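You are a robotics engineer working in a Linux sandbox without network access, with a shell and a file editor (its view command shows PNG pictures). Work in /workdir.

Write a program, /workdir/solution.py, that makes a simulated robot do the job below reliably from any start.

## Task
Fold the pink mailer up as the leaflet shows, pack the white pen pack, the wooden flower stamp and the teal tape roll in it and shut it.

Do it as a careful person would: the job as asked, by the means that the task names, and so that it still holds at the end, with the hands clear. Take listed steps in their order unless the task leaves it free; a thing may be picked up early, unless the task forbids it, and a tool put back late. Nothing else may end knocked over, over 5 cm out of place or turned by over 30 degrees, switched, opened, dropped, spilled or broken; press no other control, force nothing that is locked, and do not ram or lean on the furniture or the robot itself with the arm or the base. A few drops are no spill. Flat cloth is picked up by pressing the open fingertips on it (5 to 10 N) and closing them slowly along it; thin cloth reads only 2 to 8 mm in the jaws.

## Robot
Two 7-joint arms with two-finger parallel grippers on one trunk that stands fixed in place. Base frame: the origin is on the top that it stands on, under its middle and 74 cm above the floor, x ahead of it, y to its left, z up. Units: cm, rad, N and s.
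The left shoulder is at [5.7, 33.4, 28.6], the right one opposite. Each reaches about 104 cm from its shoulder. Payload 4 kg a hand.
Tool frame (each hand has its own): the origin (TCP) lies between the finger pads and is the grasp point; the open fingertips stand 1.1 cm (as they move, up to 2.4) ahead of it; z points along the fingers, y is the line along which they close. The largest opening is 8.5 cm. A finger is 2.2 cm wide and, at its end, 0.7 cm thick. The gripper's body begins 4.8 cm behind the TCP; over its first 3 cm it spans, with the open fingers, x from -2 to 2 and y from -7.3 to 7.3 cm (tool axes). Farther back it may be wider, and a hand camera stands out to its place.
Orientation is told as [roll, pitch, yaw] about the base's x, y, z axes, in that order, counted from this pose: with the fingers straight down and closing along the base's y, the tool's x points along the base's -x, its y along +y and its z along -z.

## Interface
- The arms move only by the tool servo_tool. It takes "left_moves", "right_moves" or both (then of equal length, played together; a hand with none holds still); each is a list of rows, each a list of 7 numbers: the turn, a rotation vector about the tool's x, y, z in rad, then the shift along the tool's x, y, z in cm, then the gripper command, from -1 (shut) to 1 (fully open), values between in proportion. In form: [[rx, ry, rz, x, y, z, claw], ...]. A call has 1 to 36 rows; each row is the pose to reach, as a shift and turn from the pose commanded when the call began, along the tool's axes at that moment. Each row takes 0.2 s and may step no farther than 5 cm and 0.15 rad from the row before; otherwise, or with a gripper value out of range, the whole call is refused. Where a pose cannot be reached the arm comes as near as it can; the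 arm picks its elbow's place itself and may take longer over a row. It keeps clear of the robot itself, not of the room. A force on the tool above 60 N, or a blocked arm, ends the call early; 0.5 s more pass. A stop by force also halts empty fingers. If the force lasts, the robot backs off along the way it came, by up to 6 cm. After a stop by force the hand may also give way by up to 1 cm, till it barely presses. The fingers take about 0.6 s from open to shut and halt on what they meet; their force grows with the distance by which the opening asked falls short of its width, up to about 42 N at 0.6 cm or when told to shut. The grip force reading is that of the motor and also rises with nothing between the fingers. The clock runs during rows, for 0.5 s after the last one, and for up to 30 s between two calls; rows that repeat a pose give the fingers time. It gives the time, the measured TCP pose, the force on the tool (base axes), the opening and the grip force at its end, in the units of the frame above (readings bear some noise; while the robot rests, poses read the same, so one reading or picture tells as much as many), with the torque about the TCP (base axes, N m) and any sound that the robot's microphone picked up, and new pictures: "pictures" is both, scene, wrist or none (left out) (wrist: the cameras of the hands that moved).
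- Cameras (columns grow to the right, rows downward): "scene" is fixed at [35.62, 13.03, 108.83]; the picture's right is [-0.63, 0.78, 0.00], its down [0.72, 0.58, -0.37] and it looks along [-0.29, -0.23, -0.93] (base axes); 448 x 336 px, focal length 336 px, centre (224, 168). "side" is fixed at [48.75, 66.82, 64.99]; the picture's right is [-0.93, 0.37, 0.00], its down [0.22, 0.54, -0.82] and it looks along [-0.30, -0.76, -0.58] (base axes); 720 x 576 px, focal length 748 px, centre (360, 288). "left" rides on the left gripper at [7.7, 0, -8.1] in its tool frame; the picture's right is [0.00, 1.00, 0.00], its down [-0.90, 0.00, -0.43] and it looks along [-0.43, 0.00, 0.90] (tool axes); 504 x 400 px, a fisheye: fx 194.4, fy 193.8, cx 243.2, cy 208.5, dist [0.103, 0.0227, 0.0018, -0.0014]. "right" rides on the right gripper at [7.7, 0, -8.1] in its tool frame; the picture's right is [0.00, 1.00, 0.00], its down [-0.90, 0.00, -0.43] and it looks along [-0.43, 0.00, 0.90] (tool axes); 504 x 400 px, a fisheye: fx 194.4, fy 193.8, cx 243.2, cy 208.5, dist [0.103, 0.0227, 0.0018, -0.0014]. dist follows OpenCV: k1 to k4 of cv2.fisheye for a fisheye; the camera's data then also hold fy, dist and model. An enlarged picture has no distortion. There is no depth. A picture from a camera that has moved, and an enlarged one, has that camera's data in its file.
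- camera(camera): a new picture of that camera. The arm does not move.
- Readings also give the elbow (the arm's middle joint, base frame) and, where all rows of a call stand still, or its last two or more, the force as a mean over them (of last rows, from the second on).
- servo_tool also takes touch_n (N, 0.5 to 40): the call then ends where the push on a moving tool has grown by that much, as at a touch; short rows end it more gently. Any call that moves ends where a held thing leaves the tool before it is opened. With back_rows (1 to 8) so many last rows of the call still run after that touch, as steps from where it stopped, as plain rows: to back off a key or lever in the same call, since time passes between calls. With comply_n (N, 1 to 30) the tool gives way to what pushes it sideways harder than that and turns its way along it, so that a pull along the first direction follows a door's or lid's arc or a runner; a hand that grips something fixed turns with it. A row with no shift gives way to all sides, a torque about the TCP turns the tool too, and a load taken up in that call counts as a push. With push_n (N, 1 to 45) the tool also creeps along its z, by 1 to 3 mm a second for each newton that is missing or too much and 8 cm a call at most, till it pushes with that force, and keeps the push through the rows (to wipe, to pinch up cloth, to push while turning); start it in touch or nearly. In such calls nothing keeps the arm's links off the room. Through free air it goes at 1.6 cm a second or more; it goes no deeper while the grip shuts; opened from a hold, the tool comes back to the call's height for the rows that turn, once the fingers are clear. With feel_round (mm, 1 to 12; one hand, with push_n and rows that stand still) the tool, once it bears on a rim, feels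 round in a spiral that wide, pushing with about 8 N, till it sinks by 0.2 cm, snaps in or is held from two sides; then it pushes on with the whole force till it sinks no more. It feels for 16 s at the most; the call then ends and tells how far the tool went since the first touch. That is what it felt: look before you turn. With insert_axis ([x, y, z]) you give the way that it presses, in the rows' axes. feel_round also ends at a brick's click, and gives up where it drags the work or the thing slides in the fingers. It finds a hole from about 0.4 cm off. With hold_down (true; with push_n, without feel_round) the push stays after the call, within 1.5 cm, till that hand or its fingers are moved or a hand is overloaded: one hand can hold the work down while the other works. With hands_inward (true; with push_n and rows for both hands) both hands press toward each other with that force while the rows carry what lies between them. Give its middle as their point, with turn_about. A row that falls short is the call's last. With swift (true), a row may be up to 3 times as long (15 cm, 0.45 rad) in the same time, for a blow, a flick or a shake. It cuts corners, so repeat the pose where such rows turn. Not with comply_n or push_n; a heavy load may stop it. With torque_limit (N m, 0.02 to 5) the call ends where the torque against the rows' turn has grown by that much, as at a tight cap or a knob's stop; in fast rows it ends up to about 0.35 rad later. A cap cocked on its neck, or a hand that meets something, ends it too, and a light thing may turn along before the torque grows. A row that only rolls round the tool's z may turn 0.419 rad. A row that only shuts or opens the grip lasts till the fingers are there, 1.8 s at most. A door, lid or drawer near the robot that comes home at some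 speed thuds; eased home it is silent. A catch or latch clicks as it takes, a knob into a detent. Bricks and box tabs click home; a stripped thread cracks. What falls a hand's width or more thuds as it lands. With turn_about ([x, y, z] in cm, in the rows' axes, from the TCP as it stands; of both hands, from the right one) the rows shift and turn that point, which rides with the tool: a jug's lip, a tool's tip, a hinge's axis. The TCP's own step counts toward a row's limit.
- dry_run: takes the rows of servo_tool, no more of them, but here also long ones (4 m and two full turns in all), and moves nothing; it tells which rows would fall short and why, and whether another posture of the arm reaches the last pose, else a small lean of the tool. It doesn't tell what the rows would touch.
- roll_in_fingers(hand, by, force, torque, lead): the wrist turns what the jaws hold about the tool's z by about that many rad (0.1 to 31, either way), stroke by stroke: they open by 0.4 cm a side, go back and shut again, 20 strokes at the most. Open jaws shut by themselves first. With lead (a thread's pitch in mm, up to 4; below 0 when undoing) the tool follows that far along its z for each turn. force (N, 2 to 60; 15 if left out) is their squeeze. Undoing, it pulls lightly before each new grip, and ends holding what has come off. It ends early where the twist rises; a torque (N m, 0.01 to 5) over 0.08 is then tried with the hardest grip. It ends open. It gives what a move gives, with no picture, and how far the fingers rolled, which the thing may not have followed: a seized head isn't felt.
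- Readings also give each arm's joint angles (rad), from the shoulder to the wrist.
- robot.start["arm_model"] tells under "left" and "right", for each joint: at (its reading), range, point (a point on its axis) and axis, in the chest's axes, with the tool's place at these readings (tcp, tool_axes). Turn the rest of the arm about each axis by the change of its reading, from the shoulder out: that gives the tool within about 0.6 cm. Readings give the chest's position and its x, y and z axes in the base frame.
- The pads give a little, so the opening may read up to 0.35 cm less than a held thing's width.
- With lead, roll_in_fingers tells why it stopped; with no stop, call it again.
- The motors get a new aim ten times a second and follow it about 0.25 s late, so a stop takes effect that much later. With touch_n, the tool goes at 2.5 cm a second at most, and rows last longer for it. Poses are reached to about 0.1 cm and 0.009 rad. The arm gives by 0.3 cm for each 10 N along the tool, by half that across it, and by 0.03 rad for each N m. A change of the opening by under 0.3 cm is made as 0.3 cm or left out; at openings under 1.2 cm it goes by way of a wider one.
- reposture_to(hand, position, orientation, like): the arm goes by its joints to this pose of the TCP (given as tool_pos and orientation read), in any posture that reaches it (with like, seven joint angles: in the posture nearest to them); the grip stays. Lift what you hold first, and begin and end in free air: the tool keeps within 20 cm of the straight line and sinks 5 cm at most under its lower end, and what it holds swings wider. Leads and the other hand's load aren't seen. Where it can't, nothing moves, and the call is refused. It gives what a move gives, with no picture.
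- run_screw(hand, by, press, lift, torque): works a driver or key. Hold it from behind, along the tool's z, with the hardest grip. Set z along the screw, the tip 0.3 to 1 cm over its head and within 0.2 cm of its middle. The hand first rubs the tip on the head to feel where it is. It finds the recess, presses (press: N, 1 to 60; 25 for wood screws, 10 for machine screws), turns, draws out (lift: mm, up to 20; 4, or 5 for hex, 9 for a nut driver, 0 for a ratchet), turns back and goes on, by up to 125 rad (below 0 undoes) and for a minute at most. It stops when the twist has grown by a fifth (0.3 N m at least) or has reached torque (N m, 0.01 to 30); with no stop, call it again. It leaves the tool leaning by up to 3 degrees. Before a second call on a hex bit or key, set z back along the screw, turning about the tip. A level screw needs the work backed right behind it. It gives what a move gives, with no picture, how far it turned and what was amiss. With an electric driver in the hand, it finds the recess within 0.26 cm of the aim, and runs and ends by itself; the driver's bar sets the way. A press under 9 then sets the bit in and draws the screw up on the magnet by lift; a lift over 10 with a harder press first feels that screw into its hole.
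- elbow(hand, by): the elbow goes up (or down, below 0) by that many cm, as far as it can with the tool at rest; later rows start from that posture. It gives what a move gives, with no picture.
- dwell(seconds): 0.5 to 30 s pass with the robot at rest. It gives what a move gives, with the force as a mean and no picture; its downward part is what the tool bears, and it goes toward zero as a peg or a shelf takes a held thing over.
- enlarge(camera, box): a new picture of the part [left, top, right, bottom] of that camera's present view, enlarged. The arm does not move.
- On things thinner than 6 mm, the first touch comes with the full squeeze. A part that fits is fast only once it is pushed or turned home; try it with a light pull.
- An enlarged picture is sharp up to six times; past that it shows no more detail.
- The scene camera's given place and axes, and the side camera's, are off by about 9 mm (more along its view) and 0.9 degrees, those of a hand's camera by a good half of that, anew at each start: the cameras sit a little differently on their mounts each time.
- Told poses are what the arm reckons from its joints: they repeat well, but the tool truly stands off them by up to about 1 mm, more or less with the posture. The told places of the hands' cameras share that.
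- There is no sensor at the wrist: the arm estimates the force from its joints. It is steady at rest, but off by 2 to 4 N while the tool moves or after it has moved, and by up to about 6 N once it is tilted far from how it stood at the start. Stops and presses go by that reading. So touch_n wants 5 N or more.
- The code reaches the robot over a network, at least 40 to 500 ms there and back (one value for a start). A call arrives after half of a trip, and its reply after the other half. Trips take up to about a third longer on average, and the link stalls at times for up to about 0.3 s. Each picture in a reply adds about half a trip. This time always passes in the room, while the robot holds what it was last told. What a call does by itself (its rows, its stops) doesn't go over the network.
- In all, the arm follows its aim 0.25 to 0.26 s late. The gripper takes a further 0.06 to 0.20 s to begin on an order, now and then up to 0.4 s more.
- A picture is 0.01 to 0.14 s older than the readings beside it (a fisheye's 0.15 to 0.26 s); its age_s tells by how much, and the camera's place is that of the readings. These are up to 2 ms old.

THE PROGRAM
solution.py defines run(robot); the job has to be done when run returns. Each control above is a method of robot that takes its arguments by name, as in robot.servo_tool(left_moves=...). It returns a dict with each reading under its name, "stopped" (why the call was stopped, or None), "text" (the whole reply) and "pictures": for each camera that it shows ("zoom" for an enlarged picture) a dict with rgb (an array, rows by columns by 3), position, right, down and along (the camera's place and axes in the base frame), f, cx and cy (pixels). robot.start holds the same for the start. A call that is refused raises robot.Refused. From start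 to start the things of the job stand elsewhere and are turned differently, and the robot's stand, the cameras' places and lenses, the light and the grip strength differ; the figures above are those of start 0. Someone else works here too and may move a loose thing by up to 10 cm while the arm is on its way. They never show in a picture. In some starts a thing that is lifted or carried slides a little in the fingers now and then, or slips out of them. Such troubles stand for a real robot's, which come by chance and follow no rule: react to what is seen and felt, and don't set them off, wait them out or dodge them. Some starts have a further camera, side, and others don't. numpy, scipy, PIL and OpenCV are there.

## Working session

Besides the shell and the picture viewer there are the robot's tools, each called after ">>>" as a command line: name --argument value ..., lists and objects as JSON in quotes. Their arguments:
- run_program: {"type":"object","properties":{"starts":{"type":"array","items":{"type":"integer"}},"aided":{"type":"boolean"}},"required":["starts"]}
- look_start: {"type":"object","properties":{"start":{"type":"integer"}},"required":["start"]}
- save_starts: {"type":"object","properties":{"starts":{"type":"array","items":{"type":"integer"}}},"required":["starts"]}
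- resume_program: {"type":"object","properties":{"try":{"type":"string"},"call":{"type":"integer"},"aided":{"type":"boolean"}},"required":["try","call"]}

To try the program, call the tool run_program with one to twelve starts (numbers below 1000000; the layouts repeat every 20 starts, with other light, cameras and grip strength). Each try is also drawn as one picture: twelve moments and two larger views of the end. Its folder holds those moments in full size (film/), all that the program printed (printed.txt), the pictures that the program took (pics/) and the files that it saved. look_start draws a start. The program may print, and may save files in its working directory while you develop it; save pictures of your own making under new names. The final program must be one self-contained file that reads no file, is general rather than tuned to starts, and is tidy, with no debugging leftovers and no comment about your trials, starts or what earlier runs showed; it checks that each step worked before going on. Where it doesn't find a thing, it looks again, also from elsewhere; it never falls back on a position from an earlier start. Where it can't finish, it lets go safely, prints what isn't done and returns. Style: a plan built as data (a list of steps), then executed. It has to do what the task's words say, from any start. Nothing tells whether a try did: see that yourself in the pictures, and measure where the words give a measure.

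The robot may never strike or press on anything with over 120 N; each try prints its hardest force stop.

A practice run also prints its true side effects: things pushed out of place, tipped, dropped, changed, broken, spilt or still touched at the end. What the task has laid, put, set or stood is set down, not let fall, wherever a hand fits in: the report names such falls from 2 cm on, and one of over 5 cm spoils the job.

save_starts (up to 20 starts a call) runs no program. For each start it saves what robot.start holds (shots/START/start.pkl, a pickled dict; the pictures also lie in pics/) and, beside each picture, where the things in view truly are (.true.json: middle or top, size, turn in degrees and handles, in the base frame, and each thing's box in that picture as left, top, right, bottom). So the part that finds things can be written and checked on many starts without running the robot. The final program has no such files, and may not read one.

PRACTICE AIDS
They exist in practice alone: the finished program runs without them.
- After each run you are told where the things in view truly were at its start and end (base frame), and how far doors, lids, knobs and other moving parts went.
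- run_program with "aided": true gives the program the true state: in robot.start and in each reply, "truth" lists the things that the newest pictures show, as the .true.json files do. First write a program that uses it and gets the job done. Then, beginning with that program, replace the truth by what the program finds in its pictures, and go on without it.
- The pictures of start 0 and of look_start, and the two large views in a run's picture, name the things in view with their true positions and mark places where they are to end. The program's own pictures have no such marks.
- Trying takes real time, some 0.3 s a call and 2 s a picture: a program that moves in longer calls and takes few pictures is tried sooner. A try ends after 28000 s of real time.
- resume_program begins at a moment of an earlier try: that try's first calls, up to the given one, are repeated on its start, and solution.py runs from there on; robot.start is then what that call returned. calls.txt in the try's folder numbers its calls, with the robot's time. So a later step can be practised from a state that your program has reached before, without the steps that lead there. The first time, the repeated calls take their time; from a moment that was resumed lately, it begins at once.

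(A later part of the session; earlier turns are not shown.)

```bash
cd /workdir && cat src/m_job.py
```

```text
# ---------------------------------------------------------------- the job

OTHER = {"left": "right", "right": "left"}
WORKER = {1: "left", -1: "right"}
NAIL = vec(-1.1, 0, 0)
LOOKOUT = {"right": Pose(vec(32, -26, 20), tool(150), FULL), "left": Pose(vec(32, 8, 20), tool(195), FULL)}
PARK = {"left": (46, 36, 26), "right": (44, -36, 22)}
BENCH = {"crease": (31, -19, 75), "back": (24, -19, 68), 1: (27.6, -19.7, 77.5), -1: (26, -8, 104), "pack": (26, -11, 96)}


def polar(hinge, outward, angle, radius, behind=0.0):
    """A point on a panel folded by that angle, that far from its hinge and behind its middle plane."""
    return (hinge + outward * (radius * cos(angle) + behind * sin(angle))
            + Z * (radius * sin(angle) - behind * cos(angle)))


def place_of(state):
    return vec(state["x"], state["y"], state["yaw"])


def apart(a, b):
    """Roughly how far a thing's parts move between two places."""
    return np.hypot(np.linalg.norm(vec(*a)[:2] - b[:2]), 0.2 * wrap(a[2] - b[2]))


class Job:
    """The steps of the job, and what is known of the mailer as they go."""

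    def __init__(self, robot):
        self.arms = Arms(robot)
        self.eyes = Eyes(self.arms)
        self.state = {"x": 22.0, "y": -5.0, "yaw": 0.0}
        self.pressing = None
        self.pinching = None

    # ------------------------------------------------------------ poses and small moves

    @property
    def place(self):
        return place_of(self.state)

    def point(self, point, place=None):
        """A point of the mailer in the base frame."""
        x, y, yaw = self.place if place is None else place
        return vec(x, y, 0) + turn(Z * yaw) @ vec(*point)

    def at(self, point, R, gap=0.0, spot=(0, 0, 0), place=None):
        """The pose that puts a spot of the hand, counted from between its fingertips, on a point of the mailer."""
        place = self.place if place is None else place
        return Pose(self.point(point - R @ (vec(*spot) + Z * reach(gap)), place), turn(Z * place[2]) @ R, gap)

    def where(self, hand, spot=(0, 0, 0)):
        """Where that spot of a hand is in the mailer's frame."""
        q = self.arms.measured(hand)
        return turn(-Z * self.place[2]) @ (q.p + q.R @ (vec(*spot) + Z * reach(q.gap)) - self.point(0 * Z))

    def swung(self, pose, pivot, rotvec):
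        """A pose turned about a point of the mailer."""
        pivot, M = self.point(pivot), turn(turn(Z * self.place[2]) @ rotvec)
        return Pose(pivot + M @ (pose.p - pivot), M @ pose.R, pose.gap)

    def go(self, hand, *poses, **options):
        return self.arms.move({hand: list(poses)}, **options)

    def rise(self, hand, by, gap=None):
        q = self.arms.aim[hand]
        self.go(hand, Pose(q.p + Z * by, q.R, q.gap if gap is None else gap))

    def withdraw(self, hand, by):
        q = self.arms.aim[hand]
        self.go(hand, q._replace(p=q.p - by * q.R[:, 2]))

    def bearing(self, point, R, gap, above):
        """The pose at which the lowest corner of the spread fingertips is that far above a point."""
        return self.at(vec(*point) + Z * (above + 1.1 * abs(R[2, 0])), R, gap)

    def approach(self, hand, goal, height, **options):
        """Take a hand to a pose near the mailer, and follow the mailer if it has been moved meanwhile."""
        for _ in range(4):
            before = self.place
            self.arms.travel(hand, goal(), height)
            self.observe(**options)
            if apart(before, self.place) < 1.2:
                return
        raise Failed("the mailer does not lie still")

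    def press(self, hand, point, R, force, height, gap=FULL, **options):
        """Hold the mailer down at a point with spread fingertips."""
        if self.pressing == hand:
            return
        self.approach(hand, lambda: self.bearing(point, R, gap, 4), height, **options)
        self.go(hand, *[self.bearing(point, R, gap, z) for z in (2, 0.4, -0.1, -0.4)])
        q = self.arms.aim[hand]
        self.go(hand, *[q] * 4, push_n=force, hold_down=True, insert_axis=(-q.R[2]).tolist())
        self.pressing = hand
        self.observe()

    def release(self):
        """Take the hand that holds the mailer off it."""
        if self.pressing:
            hand, self.pressing = self.pressing, None
            self.rise(hand, 2.5)
            self.arms.aim[hand] = self.arms.measured(hand)._replace(gap=self.arms.aim[hand].gap)
        elif self.pinching:
            hand, self.pinching = self.pinching, None
            self.rise(hand, 0, 4)
            self.withdraw(hand, 7)

    def pinch(self, hand, pose):
        """Shut the fingers on a panel."""
        self.go(hand, pose)
        require(0.12 < self.arms.measured(hand).gap < 0.7, "the fingers missed the card")

    def slide(self, goal, *escort):
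        """Slide the mailer along the table by its pinched wall. The other hand may come along."""
        shift, spin = (goal - self.place) * (1, 1, 0), wrap(goal[2] - self.place[2])
        paths = {hand: [] for hand in (self.pinching, *escort)}
        for share, hand in product(sin(np.linspace(0, 90, 6 + int(apart(goal, self.place)))) ** 2, paths):
            q = self.swung(self.arms.aim[hand], 0 * Z, Z * share * spin)
            paths[hand].append(q._replace(p=q.p + share * shift))
        self.arms.move(paths, laden=True)
        self.state.update(zip(("x", "y", "yaw"), goal))

    # ------------------------------------------------------------ looking

    def observe(self, expected=(), learn=False, radius=12):
        """Measure the mailer's place and folds. Folds that were just made are tried at other angles too."""
        state = {**self.state, **dict(expected)}
        views = self.eyes.look(self.point((0, 6, 3)), 17 + radius)
        guesses = [state] + [{**state, name: a} for name in dict(expected) for a in range(0, 106, 15)]
        if not (self.pressing or self.pinching):
            sectors = range(-180, 180, 45) if learn else [0]
            guesses += [self.eyes.search(views, Mailer, state, radius, range(a - 24, a + 25, 4), radius / 24) for a in sectors]
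        doubt = {**{name: 6 for name in state}, "x": 3, "y": 3, "yaw": 10}
        fits = [self.eyes.fit(views, Mailer, guess, doubt, radius / 8, learn) for guess in guesses]
        best = max(fits, key=lambda fit: fit.support + (8 + 0.02 * fit.support) * (fit is fits[0]))
        require(best.support > 100, "the mailer is not to be seen")
        self.state, self.eyes.errors, self.eyes.trust = best.state, best.errors, best.trust
        return best

    def survey(self):
        """Find the flat mailer, and learn the cameras' errors from views of it with the hands in several poses."""
        for hand, pose in LOOKOUT.items():
            self.arms.reposture(hand, pose)
        self.observe(learn=True, radius=32)
        self.arms.go_home("right", tool(self.state["yaw"] - 90))
        self.arms.go_home("left", tool(0))
        self.observe(learn=True)

    # ------------------------------------------------------------ front and back wall

    def hold_floor(self):
        """Hold the flat floor down, to that side of the other hand which leaves the right shoulder free."""
        self.press("left", (8 if self.state["yaw"] > 90 else -1.5, 0, CARD), tool(270, 0, 12), 32, 16, learn="front" not in self.state)

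    def pry_front(self):
        """Raise the front wall by its free edge: a fingertip presses on the edge and follows its arc."""
        hinge, R, length = vec(3, -5.15, CARD / 2), tool(270), 7.25

        def on(angle, radius, shift=0 * Z):
            return self.at(polar(hinge, -Y, angle, radius, CARD / 2) + shift, R, 0, NAIL)

        self.hold_floor()
        self.arms.travel("right", on(0, length + 0.8, 4 * Z), 14)
        self.go("right", *[on(0, length + r, z * Z) for r, z in ((0.8, 3), (0.8, 0.6), (0.8, -0.05), (0.4, -0.05))])
        free, radius = self.arms.force("right"), length - 0.6
        for _ in range(4):
            self.go("right", on(0, radius, -0.05 * Z), step=0.3)
            push = (free - self.arms.force("right")) @ turn(Z * self.place[2]) @ Y
            if push > 11:
                break
            radius -= min(0.45, (14 - push) / 18)
        edge = (hinge - self.where("right", NAIL))[1]
        arc = [on(a, edge - 0.3 * sin(a), Y * (edge - radius) * cos(a)) for a in (1, 3, 6, 10, 15, 20, 26, 33, 40, 48)]
        self.go("right", *arc)
        self.go("right", on(35, 10))
        self.observe({"front": 26})
        require(self.state["front"] > 15, "the front wall lies flat")

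    def crease_back(self):
        """Break the back wall's crease: with that wall held flat, tilt the floor up by the front wall."""
        R = tool(0, 0, -35)
        grip = polar(vec(3.5, -5.15, CARD / 2), -Y, 55, 4.2)
        self.hold_floor()
        under = [self.at((3.5, v, z), R, 4.5, (0, 2.25, 0)) for v, z in ((-15, 2.5), (-13.8, 0.75), (-12.5, 0.75), (-11.5, 0.8))]
        self.arms.travel("right", under[0])
        self.go("right", *under[1:], self.at(grip, R, 4.5), step=1.5)
        self.pinch("right", self.at(grip, R))
        self.release()
        self.pinching, self.state["front"] = "right", 55
        self.slide(BENCH["crease"], "left")
        self.go("left", *[self.at(p, tool(270, 0, 12), FULL) for p in ((self.where("left")[0] + 3.5, 3.5, 8), (12, 3.5, 14))])
        self.arms.go_home("left", tool(165))
        self.arms.travel("left", self.at((10, 8, 14), tool(90), FULL))
        self.press("left", (3, 10, CARD), tool(90), 20, 0)
        flat = self.arms.aim["right"]

        def tilted(angle):
            return self.swung(self.swung(flat, (0, -5.15, CARD / 2), X * 0.8 * angle), (0, 5.15, CARD / 2), -X * angle)

        self.go("right", *[tilted(a) for a in range(5, 81, 5)], laden=True)
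        self.arms.wait(2)
        self.release()
        self.go("left", self.at((3, 14, 22), tool(90)), self.at((-2, 28, 22), tool(90)))
        self.go("right", *[tilted(a) for a in (*range(70, 0, -10), 3, 0)], laden=True)
        self.slide(BENCH["back"])
        self.release()
        self.observe({"front": 33, "back": 40})
        require(self.state["back"] > 25, "the back wall lies flat")

    def raise_back(self):
        """Fold the back wall far over the floor, so that it springs back to upright."""
        def on(angle, radius, lean=30, u=0):
            return self.at(polar(vec(u, 5.15, CARD / 2), Y, angle, radius, CARD / 2), tool(90, 0, lean), 0, NAIL)

        R = tool(270, 0, -46)
        self.press("right", (1, -3.4, CARD), R, 25, 8)
        self.go("left", on(50, 27, 0, -4), on(30, 25.5, 0, -4), on(30, 22, 0, -4), on(42, 22.5, 0, -4),
                on(55, 22, 0, -4), on(65, 21, 5, -3), on(80, 20, 15, -2))
        self.go("left", on(88, 18, 20, -1), on(92, 14, 25), on(95, 10), on(100, 6), step=2)
        self.go("left", *[on(a, 6) for a in (115, 130, 140, 146, 150, 153, 155)])
        self.arms.wait(6)
        self.go("left", *[on(a, 6) for a in (130, 112, 100, 94, 88, 80)], on(65, 7), on(65, 8, 25, 19), on(75, 16, 0, 22))
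        self.release()
        self.go("right", self.at((-2, -14, 8), R, FULL))
        self.arms.go_home("left", tool(350))
        self.observe({"front": 33, "back": 85})
        require(self.state["back"] > 68, "the back wall does not stand")

    def hold_front(self, s):
        """Hold the front wall upright with one hand, where the other can work at the end s."""
        hand = OTHER[WORKER[s]]
        if self.pinching == hand:
            return
        if self.pinching:
            self.release()
            self.arms.go_home(WORKER[s], tool(10, 5, 30 * s))

        def on(radius, gap):
            angle = max(self.state["front"], 32)
            point = polar(vec(-6.2 * s, -5.15, 0.1), -Y, angle, radius)
            return self.at(point, turn(X * (90 - angle)) @ tool(90 - 90 * s, -6 * s), gap)

        self.approach(hand, lambda: on(9.5, 3.2), 10 if self.state["front"] < 50 else 14)
        self.go(hand, on(8.5, 3.2), on(3.8, 3.2))
        self.pinch(hand, on(3.8, 0))
        self.pinching = hand
        self.slide(BENCH[s])
        q, rest = self.arms.aim[hand], 90.5 - max(self.state["front"], 32)
        self.go(hand, *[self.swung(q, (0, -5.15, 0.1), -X * rest * sin(a) ** 2) for a in np.linspace(0, 90, int(rest / 6) + 2)])
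        self.observe({"front": 90})
        require(self.state["front"] > 84 and apart(self.place, BENCH[s]) < 2, "the front wall is not held upright")

    # ------------------------------------------------------------ the two ends

    def fold_ear(self, s, wall):
        """Fold a wall's ear far inward, so that it springs back to square."""
        hand, side = WORKER[s], 1 if wall == "back" else -1
        self.hold_front(s)

        def on(angle, radius):
            along, ahead = vec(s * cos(angle), -side * sin(angle), 0), vec(-s * sin(angle), -side * cos(angle), 0)
            point = vec(9 * s, 5.55 if side > 0 else -5.15, 1.7) + radius * along - ahead * (0.15 + 1.1 * abs(cos(angle)))
            return self.at(point, tool(270, 48 * s, -0.5 * max(angle - 135, 0) * (side > 0)), 0, (0, 0.75 * s, 0))

        arc = [(-15, 4.1), (5, 3.9), (25, 3.7), (45, 3.4), (70, 3.2), (90, 3.2), (105, 3.4), (120, 3.7), (135, 4), (150, 4.2), (161, 4.2)]
        self.arms.travel(hand, self.at((17 * s, 0, 3), tool(270, 48 * s)), 0 if self.where(hand)[2] < 5 else 14)
        self.go(hand, on(-22, 7), on(-33, 4.3), *[on(*p) for p in arc])
        self.arms.wait(4)
        self.go(hand, *[on(*p) for p in arc[:4:-1]], *[self.at(p, tool(270, 48 * s)) for p in ((14 * s, 2 * side, 2), (17 * s, 0, 3))])
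        self.observe({(wall + " ear", s): 90})
        require(self.state[wall + " ear", s] > 78, "the ear stands out")

    def right_back(self, s):
        """Push the back wall upright by the lid, if it has sunk back."""
        hand, R = WORKER[s], tool(270, 30 * s, 16)
        if self.state["back"] < 84:
            self.go(hand, *[self.at(p, R) for p in ((17 * s, 0, 8), (13 * s, 1, 18.5), (13 * s, 12, 18.5), (8 * s, 12, 14))])
            self.go(hand, *[self.at((7.5 * s, v, 14), R) for v in (10.5, 9.3, 8.3, 7.3, 6.5, 5.8, 5.3, 5.3, 5.6, 5.9, 6.2, 6.5, 6.8, 7.5, 9)])
            self.go(hand, self.at((13 * s, 9, 18.5), R), self.at((13 * s, 0, 18.5), R))
            self.observe({"back": 86})
        require(self.state["back"] > 82, "the back wall leans back")

    def roll_side(self, s):
        """Fold an end's wall up and its inner wall down over the ears, till the tab clicks into the floor."""
        hand, holder = WORKER[s], OTHER[WORKER[s]]

        def under(outer, bend, lean, radius=5.3, gap=0.0):
            corner = polar(polar(vec(9.33 * s, -0.5, CARD / 2), X * s, outer, 7.3), X * s, outer + bend / 2, 0.68)
            point = polar(corner, X * s, outer + bend, radius, CARD / 2)
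            return self.at(point, tool(270, lean * s), gap, (0, s * (gap / 2 + 0.7), 0))

        def astride(lean, gap, z, tip=22.0, back=0.0):
            return self.at((s * (9.45 + back), tip / 8 - 0.5, z), tool(270, lean * s, -tip), gap, (0, -s * gap / 2, 0))

        self.hold_front(s)
        level = self.arms.aim[holder]
        lift = [self.swung(level, (-13 * s, 0, 0), -Y * s * a) for a in (0, 0.5, 2, 4.5, 7, 8.5, 9)]
        self.go(hand, under(10, 0, 40, 10))
        self.go(holder, *lift[1:], laden=True)
        self.go(hand, under(12, 0, 40))
        self.go(holder, *lift[-2::-1], laden=True)
        self.observe({("outer", s): 12})
        require(self.state["outer", s] > 5, "the finger is not under the wall")
        self.arms.heard = ""
        self.go(hand, under(25, 15, 42), under(45, 28, 45), *[under(60, 42, 48, gap=g) for g in (0, 2, 4, 6, 7.3, 7.3)])
        self.go(hand, astride(48, 7.3, 6, 0, 4), astride(48, 7.3, 4.7, 0, 1.5), astride(48, 7.3, 3, 0))
        for pose in ((38, 6.3, 3, 0), (28, 5.1, 3, 5), (18, 3.8, 3, 10), (9, 2.9, 2.7, 16)):
            self.go(hand, astride(*pose))
        self.go(hand, astride(2, 2.6, 2.3), astride(0, 2.6, 1.9))
        self.go(hand, *[astride(0, gap, z) for gap, z in ((2.2, 2), (1.8, 2.15), (1.4, 2.3), (1, 2.45), (1, 2.6), (1, 2.75))])
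        self.go(hand, *[astride(0, 1, z) for z in (2.2, 1.8, 1.5, 1.2, 1, 0.8)])
        self.go(hand, astride(0, 1, 2.2)._replace(gap=3))
        self.rise(hand, 8)
        self.state.update({("top", s): 90, ("inner", s): 90, "back": 89})
        self.observe({("outer", s): 90})
        require(self.state["outer", s] > 84 and "click" in self.arms.heard, "the wall's tab is not home")

    # ------------------------------------------------------------ packing

    def set_down(self):
        """Leave the open box where both hands reach into it."""
        self.hold_front(-1)
        self.arms.go_home("right")
        self.slide(BENCH["pack"])
        self.release()
        self.observe()

    def find(self, name, hands=HANDS):
        t = Dev.T[name]
        self.eyes.look(vec(*t['centre']), 16, hands)
        t = Dev.T[name]
        Dev.record('item', name)
        return vec(*t['centre'][:2], t['yaw'] + 90), t['foot_top_z'][0]

    def grasps(self, name, place, floor):
        """The ways to take a thing: hand, pose at the thing, and pose over a point of the mailer's floor."""
        thing = THINGS[name]
        for hand, flip, (point, R, tilt) in product(HANDS, thing.turns, thing.grips):
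            def over(v, z, lean=0.0, gap=thing.width - 0.6, point=point, R=R, tilt=tilt):
                T = turn(Y * tilt)
                middle = vec(thing.goal[0], v, 0.35 + z + thing.size[0] / 2 * abs(sin(tilt)))
                return self.at(middle + T @ point, turn(X * lean) @ T @ R, gap)
            yield hand, self.at(point + Z * floor, R, thing.width - 0.6, place=place + (0, 0, flip)), over

    def porch(self, point):
        """A point by way of which a hand gets from that point to the mailer's front, clear of the upright lid."""
        back = turn(Z * self.place[2]) @ Y
        return point - back * max(0, 3 + (point - self.point(0 * Z)) @ back)

    def pack(self, name):
        thing, arms = THINGS[name], self.arms
        place, floor = self.find(name)
        hand, grip, over = min(self.grasps(name, place, floor), key=lambda g: arms.strain(g[0], g[1], g[2](0, 0)))
        arms.travel(OTHER[hand], arms.aim[OTHER[hand]]._replace(p=vec(*PARK[OTHER[hand]])), 14)
        wide = grip._replace(gap=thing.width + 2)
        arms.travel(hand, wide._replace(p=grip.p + 6 * Z, gap=FULL), 15, self.porch(grip.p))
        self.find(name)
        self.go(hand, wide._replace(p=grip.p + 1.5 * Z), wide)
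        self.go(hand, grip)
        self.rise(hand, 4)
        self.observe()
        arms.travel(hand, over(-1, 9, thing.lean), 15, self.porch(grip.p), laden=True)
        self.find(name, [hand])
        v = thing.goal[1]
        self.go(hand, over(max(v - 0.5, -0.6), 7, thing.lean), over(max(v - 0.5, -0.6), 3.6, thing.lean), over(v, 2.2))
        self.go(hand, over(v, 0), touch_n=8)
        self.rise(hand, 0, thing.width + 0.6)
        q = arms.aim[hand]
        self.go(hand, q._replace(p=q.p - 2.5 * q.R[:, 2]), *[over(*p, thing.lean, q.gap) for p in ((max(v - 1, -0.6), 4), (-1, 9), (-3, 10))])
        self.observe()
        self.find(name)

    # ------------------------------------------------------------ the lid

    def fold_wing(self, s):
        """Fold a wing of the lid far inward, so that it springs back to square."""
        hand = WORKER[s]

        def on(angle, radius=5.0, z=13.2):
            along, ahead = vec(s * cos(angle), -sin(angle), 0), vec(-s * sin(angle), -cos(angle), 0)
            R = tool(270, 18 * s, -8 - angle / 16)
            back = 0.15 + 1.1 * abs(ahead @ R[:, 0]) + 0.75 * abs(ahead @ R[:, 1])
            return self.at(vec(8.17 * s, 5.35 + 0.6 * max(0, -cos(angle)), z) + radius * along - ahead * back, R)

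        if s < 0:
            self.arms.go_home(hand, None, 16)
            self.hold_front(s)
        else:
            self.hold_rim()
        self.arms.travel(hand, on(-22, 5.5, 18.5), 16)
        self.go(hand, on(-22), *[on(a) for a in np.linspace(0, 153, 14)])
        self.arms.wait(4)
        self.go(hand, *[on(a) for a in np.linspace(153, 60, 9)], on(55, 8))
        self.observe({("wing", s): 90})
        require(self.state["wing", s] > 80, "the wing stands out")

    def hold_rim(self):
        if self.pinching:
            self.release()
            self.go("left", self.at((16, -8, 14), tool(200, 15), 3))
        if not self.pressing:
            self.arms.travel("right", self.at((-13, -0.3, 12), tool(180, -20), 7))
        self.press("right", (-9.7, -0.3, 7.3), tool(180, -20), 30, 0, 7)

    def crease_flap(self):
        """Break the flap's crease by turning it in a pinch."""
        def on(lid, flap, radius=4.3, gap=0.0):
            point = polar(polar(vec(4.5, 5.2, 7.48), Y, 90 + lid, 10.02), Y, 90 + lid + flap, radius)
            return self.at(point, tool(180, 0, -lid - flap), gap)

        self.hold_rim()
        lid, flap = self.state.get("lid", 0), self.state.get("flap", 0)
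        self.arms.travel("left", on(lid, flap, 9, 6), 26)
        self.go("left", on(lid, flap, gap=6))
        self.pinch("left", on(lid, flap))
        self.go("left", *[on(lid + t * (-35 - lid), flap + t * (92 - flap)) for t in np.linspace(0, 1, 11)])
        self.arms.wait(2)
        self.go("left", on(-20, 75), on(-8, 60), on(3, 50))
        self.go("left", on(3, 50, gap=2.5))
        self.go("left", on(3, 50, 9, 2.5), self.at((4.5, 0, 25.4), tool(180, 0, -30)))
        self.observe({"lid": 0, "flap": 49})
        require(self.state["flap"] > 35, "the flap is not creased")

    def shut_lid(self):
        """Cap the ridge between lid and flap with the two fingers, steer the flap in, and press the lid home."""
        gap = 5.0

        def cap(lid, flap, radius, off=0.0):
            R, normal = tool(180, 10, min(0, 34 - lid)), vec(0, cos(lid + flap), sin(lid + flap))
            off += 0.15 + 1.1 * abs(normal @ R[:, 0]) + 0.7 * max(0, normal @ R[:, 1])
            point = polar(polar(vec(1.8, 5.15, 7.48), Y, 90 + lid, 10.02), Y, 90 + lid + flap, radius, off)
            return self.at(point, R, gap, (0, -gap / 2, 0))

        def on_lid(v, z, lean):
            return self.at((1.8, v, z), tool(180, 10, -lean), gap, (0, gap / 2, 0))

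        self.hold_rim()
        self.go("left", cap(0, 50, 5.4, 3))
        self.go("left", cap(0, 50, 5.2), cap(1, 60, 5.1), cap(3, 70, 5), cap(5, 80, 4.8), cap(8, 90, 4.7), cap(18, 100, 4.6),
                cap(28, 110, 4.5), cap(38, 116, 4.4), cap(46, 116, 4.4), cap(54, 113, 4.3), cap(59, 111, 4.2), step=1)
        self.go("left", on_lid(-1.6, 10.4, 25), on_lid(-2.6, 9, 20), on_lid(-3.3, 8, 15), on_lid(-3.3, 7.5, 15), step=0.7)
        self.arms.wait(4)
        self.go("left", on_lid(-3.3, 9, 15), step=0.4)
        self.rise("left", 9)
        self.release()
        for hand in HANDS:
            self.arms.go_home(hand, None, 18)
        self.state["flap"] = 90
        self.observe({"lid": 90})
        require(self.state["lid"] > 85, "the lid is not shut")


Thing = namedtuple("Thing", "size width goal lean turns grips")
THINGS = {
    "wooden flower stamp": Thing((5.0, 3.8, 1.8), 5.0, (2.8, 2.85), 0, (0, 180), [(0.6 * Z, tool(270, 0, -15), -10)]),
    "teal tape roll": Thing((4.4, 4.4, 1.6), 4.4, (-3.2, 2.65), 0, range(0, 360, 20), [(0.6 * Z, tool(270, 0, -15), 10)]),
    "white pen pack": Thing((14.8, 4.4, 1.7), 4.4, (0, -1.5), 9, (0, 180),
                            [(vec(4.5 * s, 0, 0.7), tool(a), -13 * s) for s in (1, -1) for a in (0, 180)]),
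}

ENDS = ((1, "first"), (-1, "second"))
PLAN = [
    ("find the mailer", Job.survey),
    ("pry up the front wall", Job.pry_front),
    ("crease the back wall", Job.crease_back),
    ("stand the back wall up", Job.raise_back),
    *[step for s, end in ENDS for step in (
        (f"hold the front wall up for the {end} end", Job.hold_front, s),
        (f"fold in the {end} front ear", Job.fold_ear, s, "front"),
        (f"fold in the {end} back ear", Job.fold_ear, s, "back"),
        (f"right the back wall for the {end} end", Job.right_back, s),
        (f"roll the {end} side wall over its ears", Job.roll_side, s))],
    ("set the open box ready", Job.set_down),
    *[(f"pack the {name}", Job.pack, name) for name in THINGS],
    *[(f"fold in the {end} wing", Job.fold_wing, -s) for s, end in ENDS],
    ("crease the flap", Job.crease_flap),
    ("shut the lid", Job.shut_lid),
]
```

```bash
cd /workdir && cat src/z_dev.py src/zz_run.py; cat build.sh rs.py sum.sh last.sh show.sh vt.py; head -c 600 src/y_starts.py
```

```text
# ================================================================ DEV ONLY
import time as _time, traceback as _tb
np.set_printoptions(suppress=True, precision=2, linewidth=220)
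_log = open('log.txt', 'w')
def log(*a): print(*a, file=_log, flush=True)
class Dev:
    T = {}; fresh = {}; n = 0; job = None; verbose = True; tag = ''
    @classmethod
    def upd(c, r):
        t = r.get('truth')
        if t:
            if isinstance(t, dict): t = t['things']
            c.fresh = {th['name']: th for th in t}; c.T.update(c.fresh); c.seen.update(c.fresh)
    @classmethod
    def box(c):
        m = c.T['pink mailer']; a = m['yaw']; est = []
        for k, off in (('front wall', 180), ('back wall', 0)):
            if 'pink mailer ' + k in c.fresh:
                a2 = azimuth(c.fresh['pink mailer ' + k]['axis']); est.append((a2 - a + 90) % 180 - 90)
        if est: a += .6 * np.mean(est)
        return vec(*m['centre'][:2], a)
    @classmethod
    def angles(c):
        return ' '.join(f"{''.join(w[0] for w in k.split()[2:])}={v['now']:.0f}" for k, v in sorted(c.fresh.items()) if 'now' in v and abs(v['now']) > 1.5)
_call = Arms.call
def _dev_call(self, name, **kw):
    Dev.n += 1; r = _call(self, name, **kw); Dev.upd(r)
    j = Dev.job
    if name == 'reposture_to': log(f"#{Dev.n} {r['time_s']:.0f}s rep", kw['hand'], np.abs(vec(*r[kw['hand'] + '_joint angles']) - kw['like']).max().round(2), r['stopped'] or '')
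    if name in ('servo_tool', 'dwell') and j is not None and (Dev.verbose and not Dev.quiet or r['stopped'] or 'out of reach' in r['text']):
        s = f"#{Dev.n} {r['time_s']:.0f}s"
        for h in HANDS:
            if h + '_moves' in kw or name == 'dwell':
                q = self.measured(h); M = turn(Z * j.place[2]); p = M.T @ (q.p + reach(q.gap) * q.R[:, 2] - vec(*j.place[:2], 0)); F = M.T @ self.force(h)
                s += f" {h[0].upper()}({p[0]:.1f},{p[1]:.1f},{p[2]:.1f}|{q.gap:.1f}) F({F[0]:.0f},{F[1]:.0f},{F[2]:.0f})"
        if 'pink mailer' in Dev.fresh:
            d = Dev.box() - j.place; d[:2] = (turn(Z * j.place[2]).T @ vec(*d[:2], 0))[:2]
            s += f" d({d[0]:.1f},{d[1]:.1f},{d[2]:.0f}|{Dev.T['pink mailer']['tilt']})"
            a = Dev.angles().split(); old = getattr(Dev, 'old', []); Dev.old = a
            s += ' ' + ' '.join([x for x in a if x not in old] + [x.split('=')[0] + '-' for x in old if x.split('=')[0] not in [y.split('=')[0] for y in a]])
        ex = [l for l in r['text'].split('\n') if not l.startswith(('stops so far', 'left_', 'right_', 'time_s', 'chest', 'left joints', 'right joints'))]
        if ex: s += ' >> ' + ' | '.join(ex)[:130]
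        log(s)
    return r
Arms.call = _dev_call
def snap(job, cam='side'):
    if cam in job.arms.robot.start.get('pictures', {}) or True:
        try: job.arms.call('camera', camera=cam)
        except Exception as e: log('snap', e)
def zoom(job, cam='side', half=20, z=6):
    try:
        c = Dev.cams.get(cam) or job.arms.call('camera', camera=cam)['pictures'][cam]; Dev.cams[cam] = c
        d = vec(*job.place[:2], z) - c['position']; k = c['f'] / (d @ c['along']); x, y = c['cx'] + k * (d @ c['right']), c['cy'] + k * (d @ c['down'])
        H, W = c['rgb'].shape[:2]
        job.arms.call('enlarge', camera=cam, box=[int(max(0, x - k * half)), int(max(0, y - k * half * .8)), int(min(W, x + k * half)), int(min(H, y + k * half * .8))])
    except Exception as e: log('zoom', e)
Dev.cams = {}
def which(robot):
    c = robot.start.get('pictures', {}).get('scene')
    if c is None: c = robot.camera(camera='scene')['pictures']['scene']; Dev.n += 1
    return STARTS.get((round(float(c['f']), 1), round(float(c['position'][0]), 1)), -1)
Dev.quiet = False
def _quiet(f):
    def g(*a, **k):
        old = Dev.quiet; Dev.quiet = True
        try: return f(*a, **k)
        finally: Dev.quiet = old
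    return g
Arms.travel = _quiet(Arms.travel)
def swivel(arms, h):
    q = arms.measured(h); n = unit(q.p - WRIST * q.R[:, 2] - arms.shoulder[h]); up = unit(Z - n[2] * n); e = vec(*arms.last[h + '_elbow']) - arms.shoulder[h]
    return round(np.degrees(np.arctan2(e @ np.cross(n, up), e @ up)))
def dev_project(c, P):
    d = P - c['position']; x, y, z = d @ c['right'], d @ c['down'], d @ c['along']
    if c.get('model') == 'fisheye':
        r = np.hypot(x, y) + 1e-9; t = np.arctan2(r, z); k = c['dist']; td = t * (1 + k[0] * t**2 + k[1] * t**4 + k[2] * t**6 + k[3] * t**8)
        return np.stack([c['cx'] + c['f'] * td * x / r, c['cy'] + c['fy'] * td * y / r], -1)
    return np.stack([c['cx'] + c['f'] * x / z, c['cy'] + c['f'] * y / z], -1)
def peek(job, cam, point, half=6):
    try:
        c = Dev.cams.get(cam) or job.arms.call('camera', camera=cam)['pictures'][cam]
        if cam not in HANDS: Dev.cams[cam] = c
        P = vec(*job.place[:2], 0) + turn(Z * job.place[2]) @ vec(*point)
        x, y = dev_project(c, P); k = c['f'] / np.linalg.norm(P - c['position']) * half; H, W = c['rgb'].shape[:2]
        x, y = np.clip(x, k, W - k), np.clip(y, .8 * k, H - .8 * k)
        job.arms.call('enlarge', camera=cam, box=[int(x - k), int(y - .8 * k), int(x + k), int(y + .8 * k)])
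    except Exception as e: log('peek', e)

import pickle as _pk
def tname(k):
    if isinstance(k, str): return 'pink mailer ' + {'front': 'front wall', 'back': 'back wall', 'lid': 'lid', 'flap': 'tuck flap'}[k]
    return 'pink mailer ' + ('right ' if k[1] > 0 else 'left ') + {'outer': 'outer wall', 'top': 'wall top', 'inner': 'inner wall', 'wing': 'lid wing'}.get(k[0], k[0])
_look = Eyes.look
def _dev_look(self, *a, **k):
    Dev.seen = {}; Dev.views = _look(self, *a, **k); return Dev.views
Eyes.look = _dev_look
Dev.seen = {}; Dev.keep = True
def _record(kind, *info):
    if not Dev.keep: return
    V = [(CAMERAS[v.index], {**v.picture, 'rgb': cv2.imencode('.jpg', np.asarray(v.picture['rgb']), [1, 95, 7, 0x111111])[1]}, v.mount) for v in Dev.views]
    j = Dev.job
    _pk.dump(dict(views=V, info=info, truth=Dev.seen, T=Dev.T, errors=j.eyes.errors, state=dict(j.state), step=Dev.tag, hands={h: tuple(j.arms.measured(h)) for h in HANDS}), open(f'o{Dev.n:03d}_{kind}.pkl', 'wb'))
Dev.record = _record
_observe = Job.observe
def _dev_observe(self, expected=(), *a, **k):
    before = dict(self.state); t0 = _time.process_time(); f = None
    try: f = _observe(self, expected, *a, **k)
    finally: _record('box', before, dict(expected), a, k, bool(self.pressing or self.pinching))
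    s = f'  see#{Dev.n} n={f.support} {_time.process_time() - t0:.1f}s'
    if 'pink mailer' in Dev.seen:
        Dev.fresh = Dev.seen; d = self.place - Dev.box(); s += f' err({d[0]:.2f},{d[1]:.2f},{wrap(d[2]):.1f})'
        if apart(self.place, Dev.box()) > .3: s += ' POSE!'
    else: s += f' at {self.place}'
    for k, v in self.state.items():
        if k in ('x', 'y', 'yaw'): continue
        t = Dev.seen.get(tname(k), {}).get('now'); short = ''.join(w[0] for w in tname(k).split()[2:])
        if k in dict(expected) or t is not None and abs(t - v) > 4 and k[0] != 'top' or t is None and abs(before.get(k, 0) - v) > 5: s += f' {short}={v:.0f}~{f.doubt.get(k, 0):.0f}/' + ('?' if t is None else f'{t:.0f}')
    log(s)
    return f
Job.observe = _dev_observe
def dump(j):
    return _pk.dumps(dict(job={k: v for k, v in vars(j).items() if k not in ('arms', 'eyes')}, errors=j.eyes.errors, trust=j.eyes.trust, aim={h: tuple(q) for h, q in j.arms.aim.items()}, T=Dev.T))
SAVED = None; N0 = 0; FIRST = 0; LAST = 99
def steps(j, first, last=99):
    for k, (what, action, *args) in list(enumerate(PLAN))[first:last + 1]:
        Dev.tag = k; log(f'== {k} {what} #{Dev.n} {j.arms.last["time_s"]:.0f}s'); open(f's{k:02d}_{Dev.n}.state', 'wb').write(dump(j))
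        j.attempt(action, *args) if hasattr(j, 'attempt') else action(j, *args)
    log('== END', Dev.n); open(f's99_{Dev.n}.state', 'wb').write(dump(j))
def main(j): steps(j, FIRST, LAST)
def run(robot):
    Dev.upd(robot.start); t0 = _time.time(); Dev.n = N0
    if SAVED:
        robot.start['pictures'] = {c: robot.camera(camera=c)['pictures'][c] for c in ('scene', 'side')}; Dev.n += 2
    j = Job(robot); Dev.job = j
    if SAVED:
        d = _pk.loads(SAVED); vars(j).update(d['job']); j.eyes.errors, j.eyes.trust = d['errors'], d['trust']; j.arms.aim = {h: Pose(*q) for h, q in d['aim'].items()}; Dev.T = {**d['T'], **Dev.T}
    try:
        main(j)
    except Exception as e:
        log('FAIL', repr(e), [(f.name, f.lineno) for f in _tb.extract_tb(e.__traceback__)][3:8]); zoom(j); zoom(j, 'scene')
    log('real', _time.time() - t0)
cat src/a_core.py $(ls src/[b-y]_*.py) src/z_dev.py src/zz_run.py main.py > solution.py && python3 -c "import ast;ast.parse(open('solution.py').read())"
"""python3 rs.py TRY STEP [LAST]: write main.py that resumes before that step"""
import sys,glob,os
f=sorted(glob.glob(f'runs/{sys.argv[1]}*/s{int(sys.argv[2]):02d}_*.state'))[0]; n=int(f.split('_')[-1][:-6])
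open('main.py','w').write(f"SAVED={open(f,'rb').read()!r}\nN0={n}; FIRST={sys.argv[2]}; LAST={sys.argv[3] if len(sys.argv)>3 else 99}\n"+(open(sys.argv[4]).read() if len(sys.argv)>4 else ''))
os.system('sh build.sh'); print(f.split('/')[1],n)
date; for d in runs/$1*; do echo "$d $(grep '^==' $d/log.txt | tail -1) $(grep real $d/log.txt | cut -c1-9)"; grep -e FAIL -e RETRY $d/log.txt | cut -c1-230; done
date; for d in $(ls -d runs/* | tail -${1:-1}); do echo $d; cat $d/log.txt | cut -c1-${2:-220}; tail -5 $d/printed.txt | cut -c1-300; done
sh last.sh 1 ${3:-200}; d=$(ls -d runs/* | tail -1); python3 mont.py ${1:-3} ${2:-500} $d/pics/*zoom.png 2>/dev/null || python3 -c "
from PIL import Image; Image.open('$d/film.png').convert('RGB').resize((1000,800)).save('v/m.png')"
"""helpers for offline vision tests"""
import pickle,json,glob,time,numpy as np,cv2
from PIL import Image
from fake import load
m=load()
def truth(n):
    T={}
    for f in glob.glob(f'shots/{n}/pics/*.true.json'):
        t=json.load(open(f)); t=t['things'] if isinstance(t,dict) else t
        T.update({x['name']:x for x in t})
    return T
class R0:
    def __init__(s,n): s.start=pickle.load(open(f'shots/{n}/start.pkl','rb'))
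def start(n):
    a=m.Arms(R0(n)); e=m.Eyes(a); P=a.robot.start['pictures']
    return e,[m.View(k,P[k],a.measured(k).R if k in m.HANDS else np.eye(3)) for k in m.CAMERAS]
def draw(views,shape,state,w=600,span=.3,crop=False):
    out=[]
    for v in views:
        im=v.picture['rgb']; k=3; im=cv2.resize(im,None,fx=k,fy=k,interpolation=cv2.INTER_CUBIC); parts=shape.parts(state)
        o,l,_=m.rim(parts,v.eye); Q=v.project(m.placed(parts,o,l))*k
        for q in Q: cv2.circle(im,tuple(np.clip(q,-9,9999).astype(int)),2,(0,0,255),-1)
        for q in v.match(shape,parts,span)[2]: cv2.circle(im,tuple((q*k).astype(int)),2,(0,255,0),-1)
        if crop:
            Q=np.clip(Q,0,im.shape[1::-1]); c=(Q.min(0)+Q.max(0))/2; h=max(np.ptp(Q,axis=0).max()*.75,40); im=cv2.getRectSubPix(im,(int(2*h),int(1.6*h)),tuple(map(float,c)))
        out.append(cv2.resize(im,(w,int(w*.8)),interpolation=cv2.INTER_AREA))
    return np.hstack(out)
def save(rows): 
    W=max(r.shape[1] for r in rows); Image.fromarray(np.vstack([np.pad(r,((0,0),(0,W-r.shape[1]),(0,0))) for r in rows])).save('v/m.png')
def obs(f):
    o=pickle.load(open(f,'rb')); o['V']=[m.View(c,{**p,'rgb':cv2.imdecode(p['rgb'],1)},M).correct(o['errors']) for c,p,M in o['views']]
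    m.Dev.T=o['T']; m.Dev.fresh=o['truth']; o['box']=m.Dev.box(); return o
def eyes(o=None):
    e=m.Eyes(m.Arms(R0(7)))
    if o: e.errors=o['errors']
    return e
STARTS={(264.9, 28.8): 3, (295.3, 8.3): 102, (349.0, 23.6): 23, (461.6, 54.2): 33, (312.9, 34.0): 8, (285.1, 51.3): 42, (327.9, 39.5): 5, (263.0, 33.4): 17, (213.4, 6.5): 62, (308.5, -7.8): 35, (274.1, 44.2): 26, (334.7, 50.2): 27, (330.0, 35.9): 21, (368.6, 30.9): 9, (414.9, 7.9): 2, (365.4, 45.8): 11, (328.1, 32.6): 25, (361.9, 40.6): 13, (281.1, 34.2): 6, (331.9, 30.9): 14, (272.2, 45.4): 19, (360.8, 37.4): 29, (352.8, 41.4): 30, (368.6, 42.6): 24, (320.3, 8.7): 122, (333.3, 33.3): 7, (335.8, 35.6): 0, (409.9, 40.6): 31, (342.9, 42.3): 22, (329.1, 29.6): 10, (370.8, 37.5): 18, (365.6, -8.3)
```

```bash
cd /workdir && cat runs/053_start0/log.txt | cut -c1-200; ls runs/053_start0 runs/053_start0/pics | tail -70 | tr '\n' ' '
```

```text
== 0 find the mailer #0 0s
#1 4s rep right 0.06 
#2 7s rep left 0.01 
  see#6 n=494 2.2s err(0.02,-0.06,0.3)
#7 12s R(-18.3,-32.6,18.9|8.5) F(-2,-0,1) d(0.1,0.0,-0|0) 
#8 19s rep right 0.08 
#9 20s L(26.4,-23.9,20.9|8.5) F(0,1,-1) d(0.1,0.0,-0|0) 
#10 29s rep left 0.05 
  see#14 n=559 2.3s err(0.16,-0.25,0.5) POSE!
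== 1 pry up the front wall #14 29s
  see#19 n=522 2.4s err(0.09,-0.26,0.5)
#20 41s L(8.0,-0.1,0.5|8.5) F(0,-0,8) d(0.3,0.1,-0|0) 
#21 43s L(8.0,-0.1,0.4|8.5) F(5,-1,32) d(0.3,0.1,-0|0) 
  see#25 n=525 0.2s err(0.11,-0.27,0.5) POSE!
#27 48s R(3.0,-13.8,-0.0|0.0) F(-2,-0,1) d(0.3,0.1,-0|0) 
#28 50s R(3.0,-13.4,0.0|0.0) F(-3,-11,2) d(0.2,0.2,-0|0) 
#29 50s R(3.0,-13.4,0.0|0.0) F(-4,-14,1) d(0.2,0.2,-0|0) 
#30 53s R(3.0,-11.0,5.4|0.0) F(-5,-10,7) d(0.2,0.3,-1|0) fw=47
#31 54s R(3.0,-14.5,5.8|0.0) F(-0,-0,0) d(0.2,0.3,-1|0) fw=19
  see#35 n=402 1.5s err(0.11,-0.26,0.3) fw=19~0/19
== 2 crease the back wall #35 54s
#37 65s rep right 0.01 
#39 68s R(3.5,-7.6,3.6|4.6) F(0,-5,-1) d(0.3,0.1,0|0) fw=37
#40 70s R(3.6,-7.6,3.7|0.3) F(2,-0,0) d(0.3,0.1,0|0) fw=55
#41 71s L(8.0,-0.1,1.6|8.5) F(-0,-0,1) d(0.2,0.2,0|0) fw=54
#42 78s L(3.5,-23.4,1.6|8.5) F(-1,-0,0) R(-3.1,-29.1,3.6|0.3) F(-1,2,4) d(-3.8,-20.7,-19|0) 
#43 79s L(12.1,3.6,13.9|8.5) F(-0,1,1) d(0.2,0.1,-0|0) 
#44 81s L(30.2,6.8,20.9|8.5) F(-0,-0,1) d(0.2,0.1,-0|0) 
#45 91s rep left 0.02 
  see#51 n=712 0.3s err(0.01,-0.16,0.3)
#52 97s L(3.0,9.9,0.3|8.5) F(3,0,8) d(0.2,0.1,-0|0) 
#53 99s L(3.0,9.9,0.2|8.5) F(5,2,21) d(0.2,0.1,-0|0) 
  see#57 n=669 0.2s err(0.01,-0.18,0.3)
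#58 104s R(3.5,1.9,14.4|0.3) F(0,-4,2) d(0.1,4.3,-0|79) bw=79 fw=-7
#59 107s L(3.0,9.9,0.2|8.5) F(5,2,19) R(3.5,1.9,14.4|0.3) F(-1,-3,2) d(0.1,4.3,-0|79) fw=-8
#60 108s L(3.0,10.0,1.7|8.5) F(-1,0,1) d(0.1,6.0,-0|60) bw=55 fw=11 l=2
#61 110s L(-2.1,28.0,22.0|0.0) F(0,0,0) d(0.1,6.0,-0|59) fw=12 l-
#62 113s R(3.4,-7.5,3.6|0.3) F(-1,-1,4) d(0.1,0.2,0|0) bw=34 fw=54
#63 116s R(0.6,-1.2,3.7|0.3) F(-0,-1,3) d(-1.6,6.9,-7|0) 
#64 118s R(3.4,-7.6,3.7|4.0) F(-1,0,0) d(0.1,1.1,2|10) fw=27
#65 118s R(3.4,-11.8,9.5|4.0) F(-1,-0,0) d(0.1,1.1,2|10) 
  see#69 n=577 2.8s err(0.13,-0.22,0.0) fw=36~1/27 bw=24~0/34
FAIL Failed('the back wall lies flat') [('crease_back', 680), ('require', 35)]
real 370.9878833293915
005_zoom.json 005_zoom.png 006_left.json 006_left.png 007_right.json 007_right.png 014_zoom.json 014_zoom.png 015_zoom.json 015_zoom.png 016_left.json 016_left.png 017_right.json 017_right.png 020_zoom.json 020_zoom.png 021_zoom.json 021_zoom.png 022_left.json 022_left.png 023_right.json 023_right.png 027_zoom.json 027_zoom.png 028_zoom.json 028_zoom.png 029_left.json 029_left.png 030_right.json 030_right.png 039_zoom.json 039_zoom.png 040_zoom.json 040_zoom.png 041_left.json 041_left.png 042_right.json 042_right.png 060_zoom.json 060_zoom.png 061_zoom.json 061_zoom.png 062_left.json 062_left.png 063_right.json 063_right.png 067_zoom.json 067_zoom.png 068_zoom.json 068_zoom.png 069_left.json 069_left.png 070_right.json 070_right.png 082_zoom.json 082_zoom.png 083_zoom.json 083_zoom.png 084_left.json 084_left.png 085_right.json 085_right.png 086_side.json 086_side.png 087_zoom.json 087_zoom.png 088_scene.json 088_scene.png 089_zoom.json 089_zoom.png 
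```

```bash
cd /workdir && awk '/== 2 /,0' runs/053_start14/log.txt | cut -c1-200
```

```text
== 2 crease the back wall #35 60s
#37 72s rep right 0.01 
#39 76s R(3.5,-7.7,3.6|4.6) F(3,-5,-1) d(0.0,0.1,-0|0) fw=37
#40 78s R(3.5,-7.7,3.7|0.3) F(3,-3,-0) d(0.0,0.1,-0|0) fw=55
#41 79s L(8.1,-0.1,1.2|8.5) F(1,-2,-3) d(-0.0,0.2,-0|0) fw=54
#42 83s L(5.4,-10.7,1.2|8.5) F(2,-2,0) R(-2.8,-13.8,3.7|0.3) F(0,0,3) d(-1.2,-5.5,-36|0) 
#43 85s L(12.0,3.5,14.0|8.5) F(3,0,1) d(-0.1,0.1,1|0) 
#44 87s L(30.2,6.9,20.9|8.5) F(1,0,-1) d(-0.1,0.2,1|0) 
#45 98s rep left 0.03 
  see#51 n=715 0.3s err(0.08,-0.02,0.0)
#52 106s L(3.0,10.0,0.2|8.5) F(5,-0,7) d(-0.0,0.1,-0|0) 
#53 108s L(3.0,10.0,0.2|8.5) F(8,2,21) d(-0.0,0.1,-0|0) 
  see#57 n=657 0.3s err(0.09,-0.02,0.1)
#58 115s R(3.5,1.8,14.4|0.3) F(1,-4,-2) d(0.0,4.1,-0|78) bw=78 fw=-6
#59 118s L(2.9,10.0,0.2|8.5) F(7,1,19) R(3.5,1.8,14.4|0.3) F(1,-4,-1) d(-0.0,4.2,-0|78) 
#60 119s L(3.0,10.0,1.7|8.5) F(2,-0,-0) d(-0.0,6.0,-0|59) bw=54 fw=11 l=3
#61 122s L(-2.0,28.0,22.1|0.0) F(3,-1,-0) d(-0.0,6.0,-0|59) l-
#62 125s R(3.6,-7.6,3.6|0.3) F(1,0,6) d(0.1,0.2,-0|0) bw=34 fw=53
#63 128s R(0.9,-1.3,3.7|0.3) F(2,-1,3) d(-1.5,6.8,-9|0) bw=35
#64 130s R(3.5,-7.8,3.8|4.0) F(2,0,2) d(0.1,1.1,-0|9) bw=34 fw=26
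#65 131s R(3.5,-11.8,9.6|4.0) F(1,0,0) d(0.1,1.1,-0|9) bw-
  see#69 n=525 2.5s err(0.08,-0.05,0.3) fw=44~0/26 bw=26~0/?
== 3 stand the back wall up #69 131s
#71 144s rep right 0.02 
  see#76 n=417 0.5s err(0.10,-0.05,0.0) fw=37~0/26 bw=25~0/34
#77 151s R(1.0,-3.4,1.0|8.5) F(0,1,12) d(0.0,0.0,-0|0) bw=34
#78 152s R(1.0,-3.4,1.0|8.5) F(0,0,25) d(0.0,0.0,-0|0) 
  see#82 n=567 0.2s err(0.06,-0.07,0.0)
#83 159s L(-2.0,9.8,19.6|0.0) F(4,0,-1) d(0.0,0.1,-0|0) bw=76 l=6 tf=2
#84 162s L(0.1,5.3,5.4|0.0) F(3,1,0) d(0.0,0.1,-0|0) bw=100 l=16 tf-
#85 164s L(0.0,1.2,3.0|0.0) F(8,12,12) d(0.0,0.1,-0|0) bw=146 lbe=-24 l=-19 rbe=-24
#86 171s L(0.0,1.1,2.9|0.0) F(7,10,10) R(1.0,-3.4,1.0|8.5) F(0,-1,25) d(-0.0,0.0,-0|0) bw=148 lbe=-30 l=-21 rbe=-30
#87 176s L(22.0,10.6,15.6|0.0) F(2,-1,0) d(-0.0,0.0,-0|0) bw=86 lbe=-13 rbe=-13 l-
#88 177s R(1.1,-3.4,2.8|8.5) F(-1,2,1) d(-0.0,0.0,-0|0) 
#89 179s R(-2.1,-14.0,8.0|8.5) F(-0,2,2) d(-0.0,0.0,-0|0) lbe-
#90 181s L(31.7,3.3,19.6|0.0) F(1,-2,1) d(-0.0,0.0,-0|0) lbe=-13 rbe-
#91 191s rep left 0.06 
  see#95 n=831 3.1s err(0.14,-0.02,0.2) fw=26~0/26 bw=85~0/86
== 4 hold the front wall up for the first end #95 191s
#97 204s rep right 0.03 
  see#102 n=782 0.5s err(0.14,-0.01,0.2)
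#103 211s R(-6.2,-8.3,2.1|3.2) F(-0,-1,1) d(-0.0,0.1,-0|0) 
#104 213s R(-6.2,-8.4,2.1|0.3) F(-0,-1,1) d(0.0,-0.1,-1|0) bw=83 fw=32
#105 216s R(-4.2,-13.7,2.1|0.3) F(-1,2,2) d(0.6,-4.5,8|0) bw=81
#106 220s R(-6.2,-5.1,4.0|0.3) F(2,-2,3) d(-0.1,-0.0,-0|0) bw=80 fw=90
  see#110 n=572 1.5s err(0.03,0.02,0.3) fw=90~0/90
== 5 fold in the first front ear #110 220s
#112 230s L(5.9,-2.6,1.2|0.0) F(2,-0,2) d(-0.0,-0.1,-0|0) rbe=-13 rfe=158
#113 235s L(6.0,-2.7,1.2|0.0) F(2,-1,2) R(-6.1,-5.1,3.9|0.3) F(-0,-1,3) d(-0.0,0.0,-1|0) 
#114 238s L(17.0,0.0,3.0|0.0) F(2,-1,4) d(-0.0,0.0,-0|0) rfe=92
  see#118 n=619 1.5s err(0.01,0.01,0.3) rfe=92~1/92
== 6 fold in the first back ear #118 238s
#120 248s L(5.9,3.1,1.2|0.0) F(5,-2,3) d(-0.1,0.2,0|0) bw=75 rbe=155
#121 252s L(6.0,3.1,1.2|0.0) F(5,-2,3) R(-6.1,-5.1,3.9|0.3) F(-2,-1,0) d(-0.1,0.2,0|0) bw=72
#122 255s L(17.0,0.0,3.0|0.0) F(3,-1,4) d(-0.0,0.1,-0|0) bw=73 rbe=90
  see#126 n=497 1.5s err(0.01,-0.01,0.3) bw=79~0/73 rbe=90~1/90
== 7 right the back wall for the first end #126 255s
#127 263s L(8.0,12.0,14.0|0.0) F(3,-1,2) d(0.0,0.0,-0|0) rfe-
#128 267s L(7.5,9.0,14.0|0.0) F(3,-3,0) d(0.0,0.0,-0|0) bw=86 l=3
#129 269s L(13.0,0.0,18.5|0.0) F(2,-0,1) d(0.0,0.0,-0|0) rfe=92 rbe-
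  see#133 n=636 1.5s err(0.01,-0.00,0.3) bw=88~0/86
== 8 roll the first side wall over its ears #133 269s
#134 275s L(27.7,-0.5,2.7|0.0) F(2,-2,4) d(-0.0,0.0,-0|0) l=2
#135 278s R(-6.8,-5.1,5.1|0.3) F(3,-2,2) d(-0.2,-0.0,-0|8) bw=85 low=3 lwt=4
#136 279s L(22.9,-0.5,2.3|0.0) F(4,-0,2) d(-0.2,0.1,-0|8) rfe-
#137 281s R(-6.1,-5.1,3.9|0.3) F(-1,-1,3) d(-0.1,0.1,-0|0) bw=84 riw=7 row=12 rwt=8 low- lwt-
  see#141 n=680 1.4s err(0.06,0.11,0.4) row=13~0/12
#142 288s L(15.1,-0.5,9.1|7.3) F(1,-1,3) d(-0.1,0.0,-0|0) rbe=90 rfe=92 riw=4 row=74 rwt=5 l-
#143 290s L(7.0,-0.5,5.8|7.3) F(3,-2,4) d(-0.1,0.0,-0|0) bw=83 l=2 rbe=91 riw=11 row=90 rwt=68 lbe-
#144 291s L(7.0,-0.5,5.0|6.4) F(3,-2,4) d(-0.1,0.0,-0|0) rbe=90 riw=10 rwt=87
#145 292s L(7.2,0.0,4.3|5.1) F(3,-2,4) d(-0.1,0.0,-0|0) riw=30 rwt=90 l-
#146 294s L(7.6,0.7,3.7|3.9) F(2,-1,2) d(-0.0,0.2,0|0) riw=51
#147 295s L(8.1,1.4,3.0|2.9) F(1,-1,3) d(-0.0,0.1,0|0) lbe=-13 riw=68
#148 297s L(8.2,2.2,2.1|2.7) F(0,-1,3) d(-0.0,0.1,-0|0) riw=73 rwt=91
#149 299s L(9.0,2.3,2.6|1.1) F(2,-2,-3) d(0.2,0.1,-0|1) rfe=90 riw=108 rwt=69
#150 301s L(8.8,2.1,1.5|1.1) F(2,-0,11) d(-0.1,0.0,-0|0) rwt=70
#151 303s L(8.9,2.2,2.4|3.0) F(2,-1,0) d(-0.0,0.1,-0|0) 
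#152 304s L(8.9,2.2,10.4|3.0) F(2,-2,2) d(-0.0,0.1,-0|0) bw-
  see#156 n=358 1.2s err(0.11,-0.14,0.2) rfe=96~1/90 rbe=98~1/90 row=89~0/90 riw=91~4/108
FAIL Failed("the wall's tab is not home") [('roll_side', 788), ('require', 35)]
real 951.4167332649231
```

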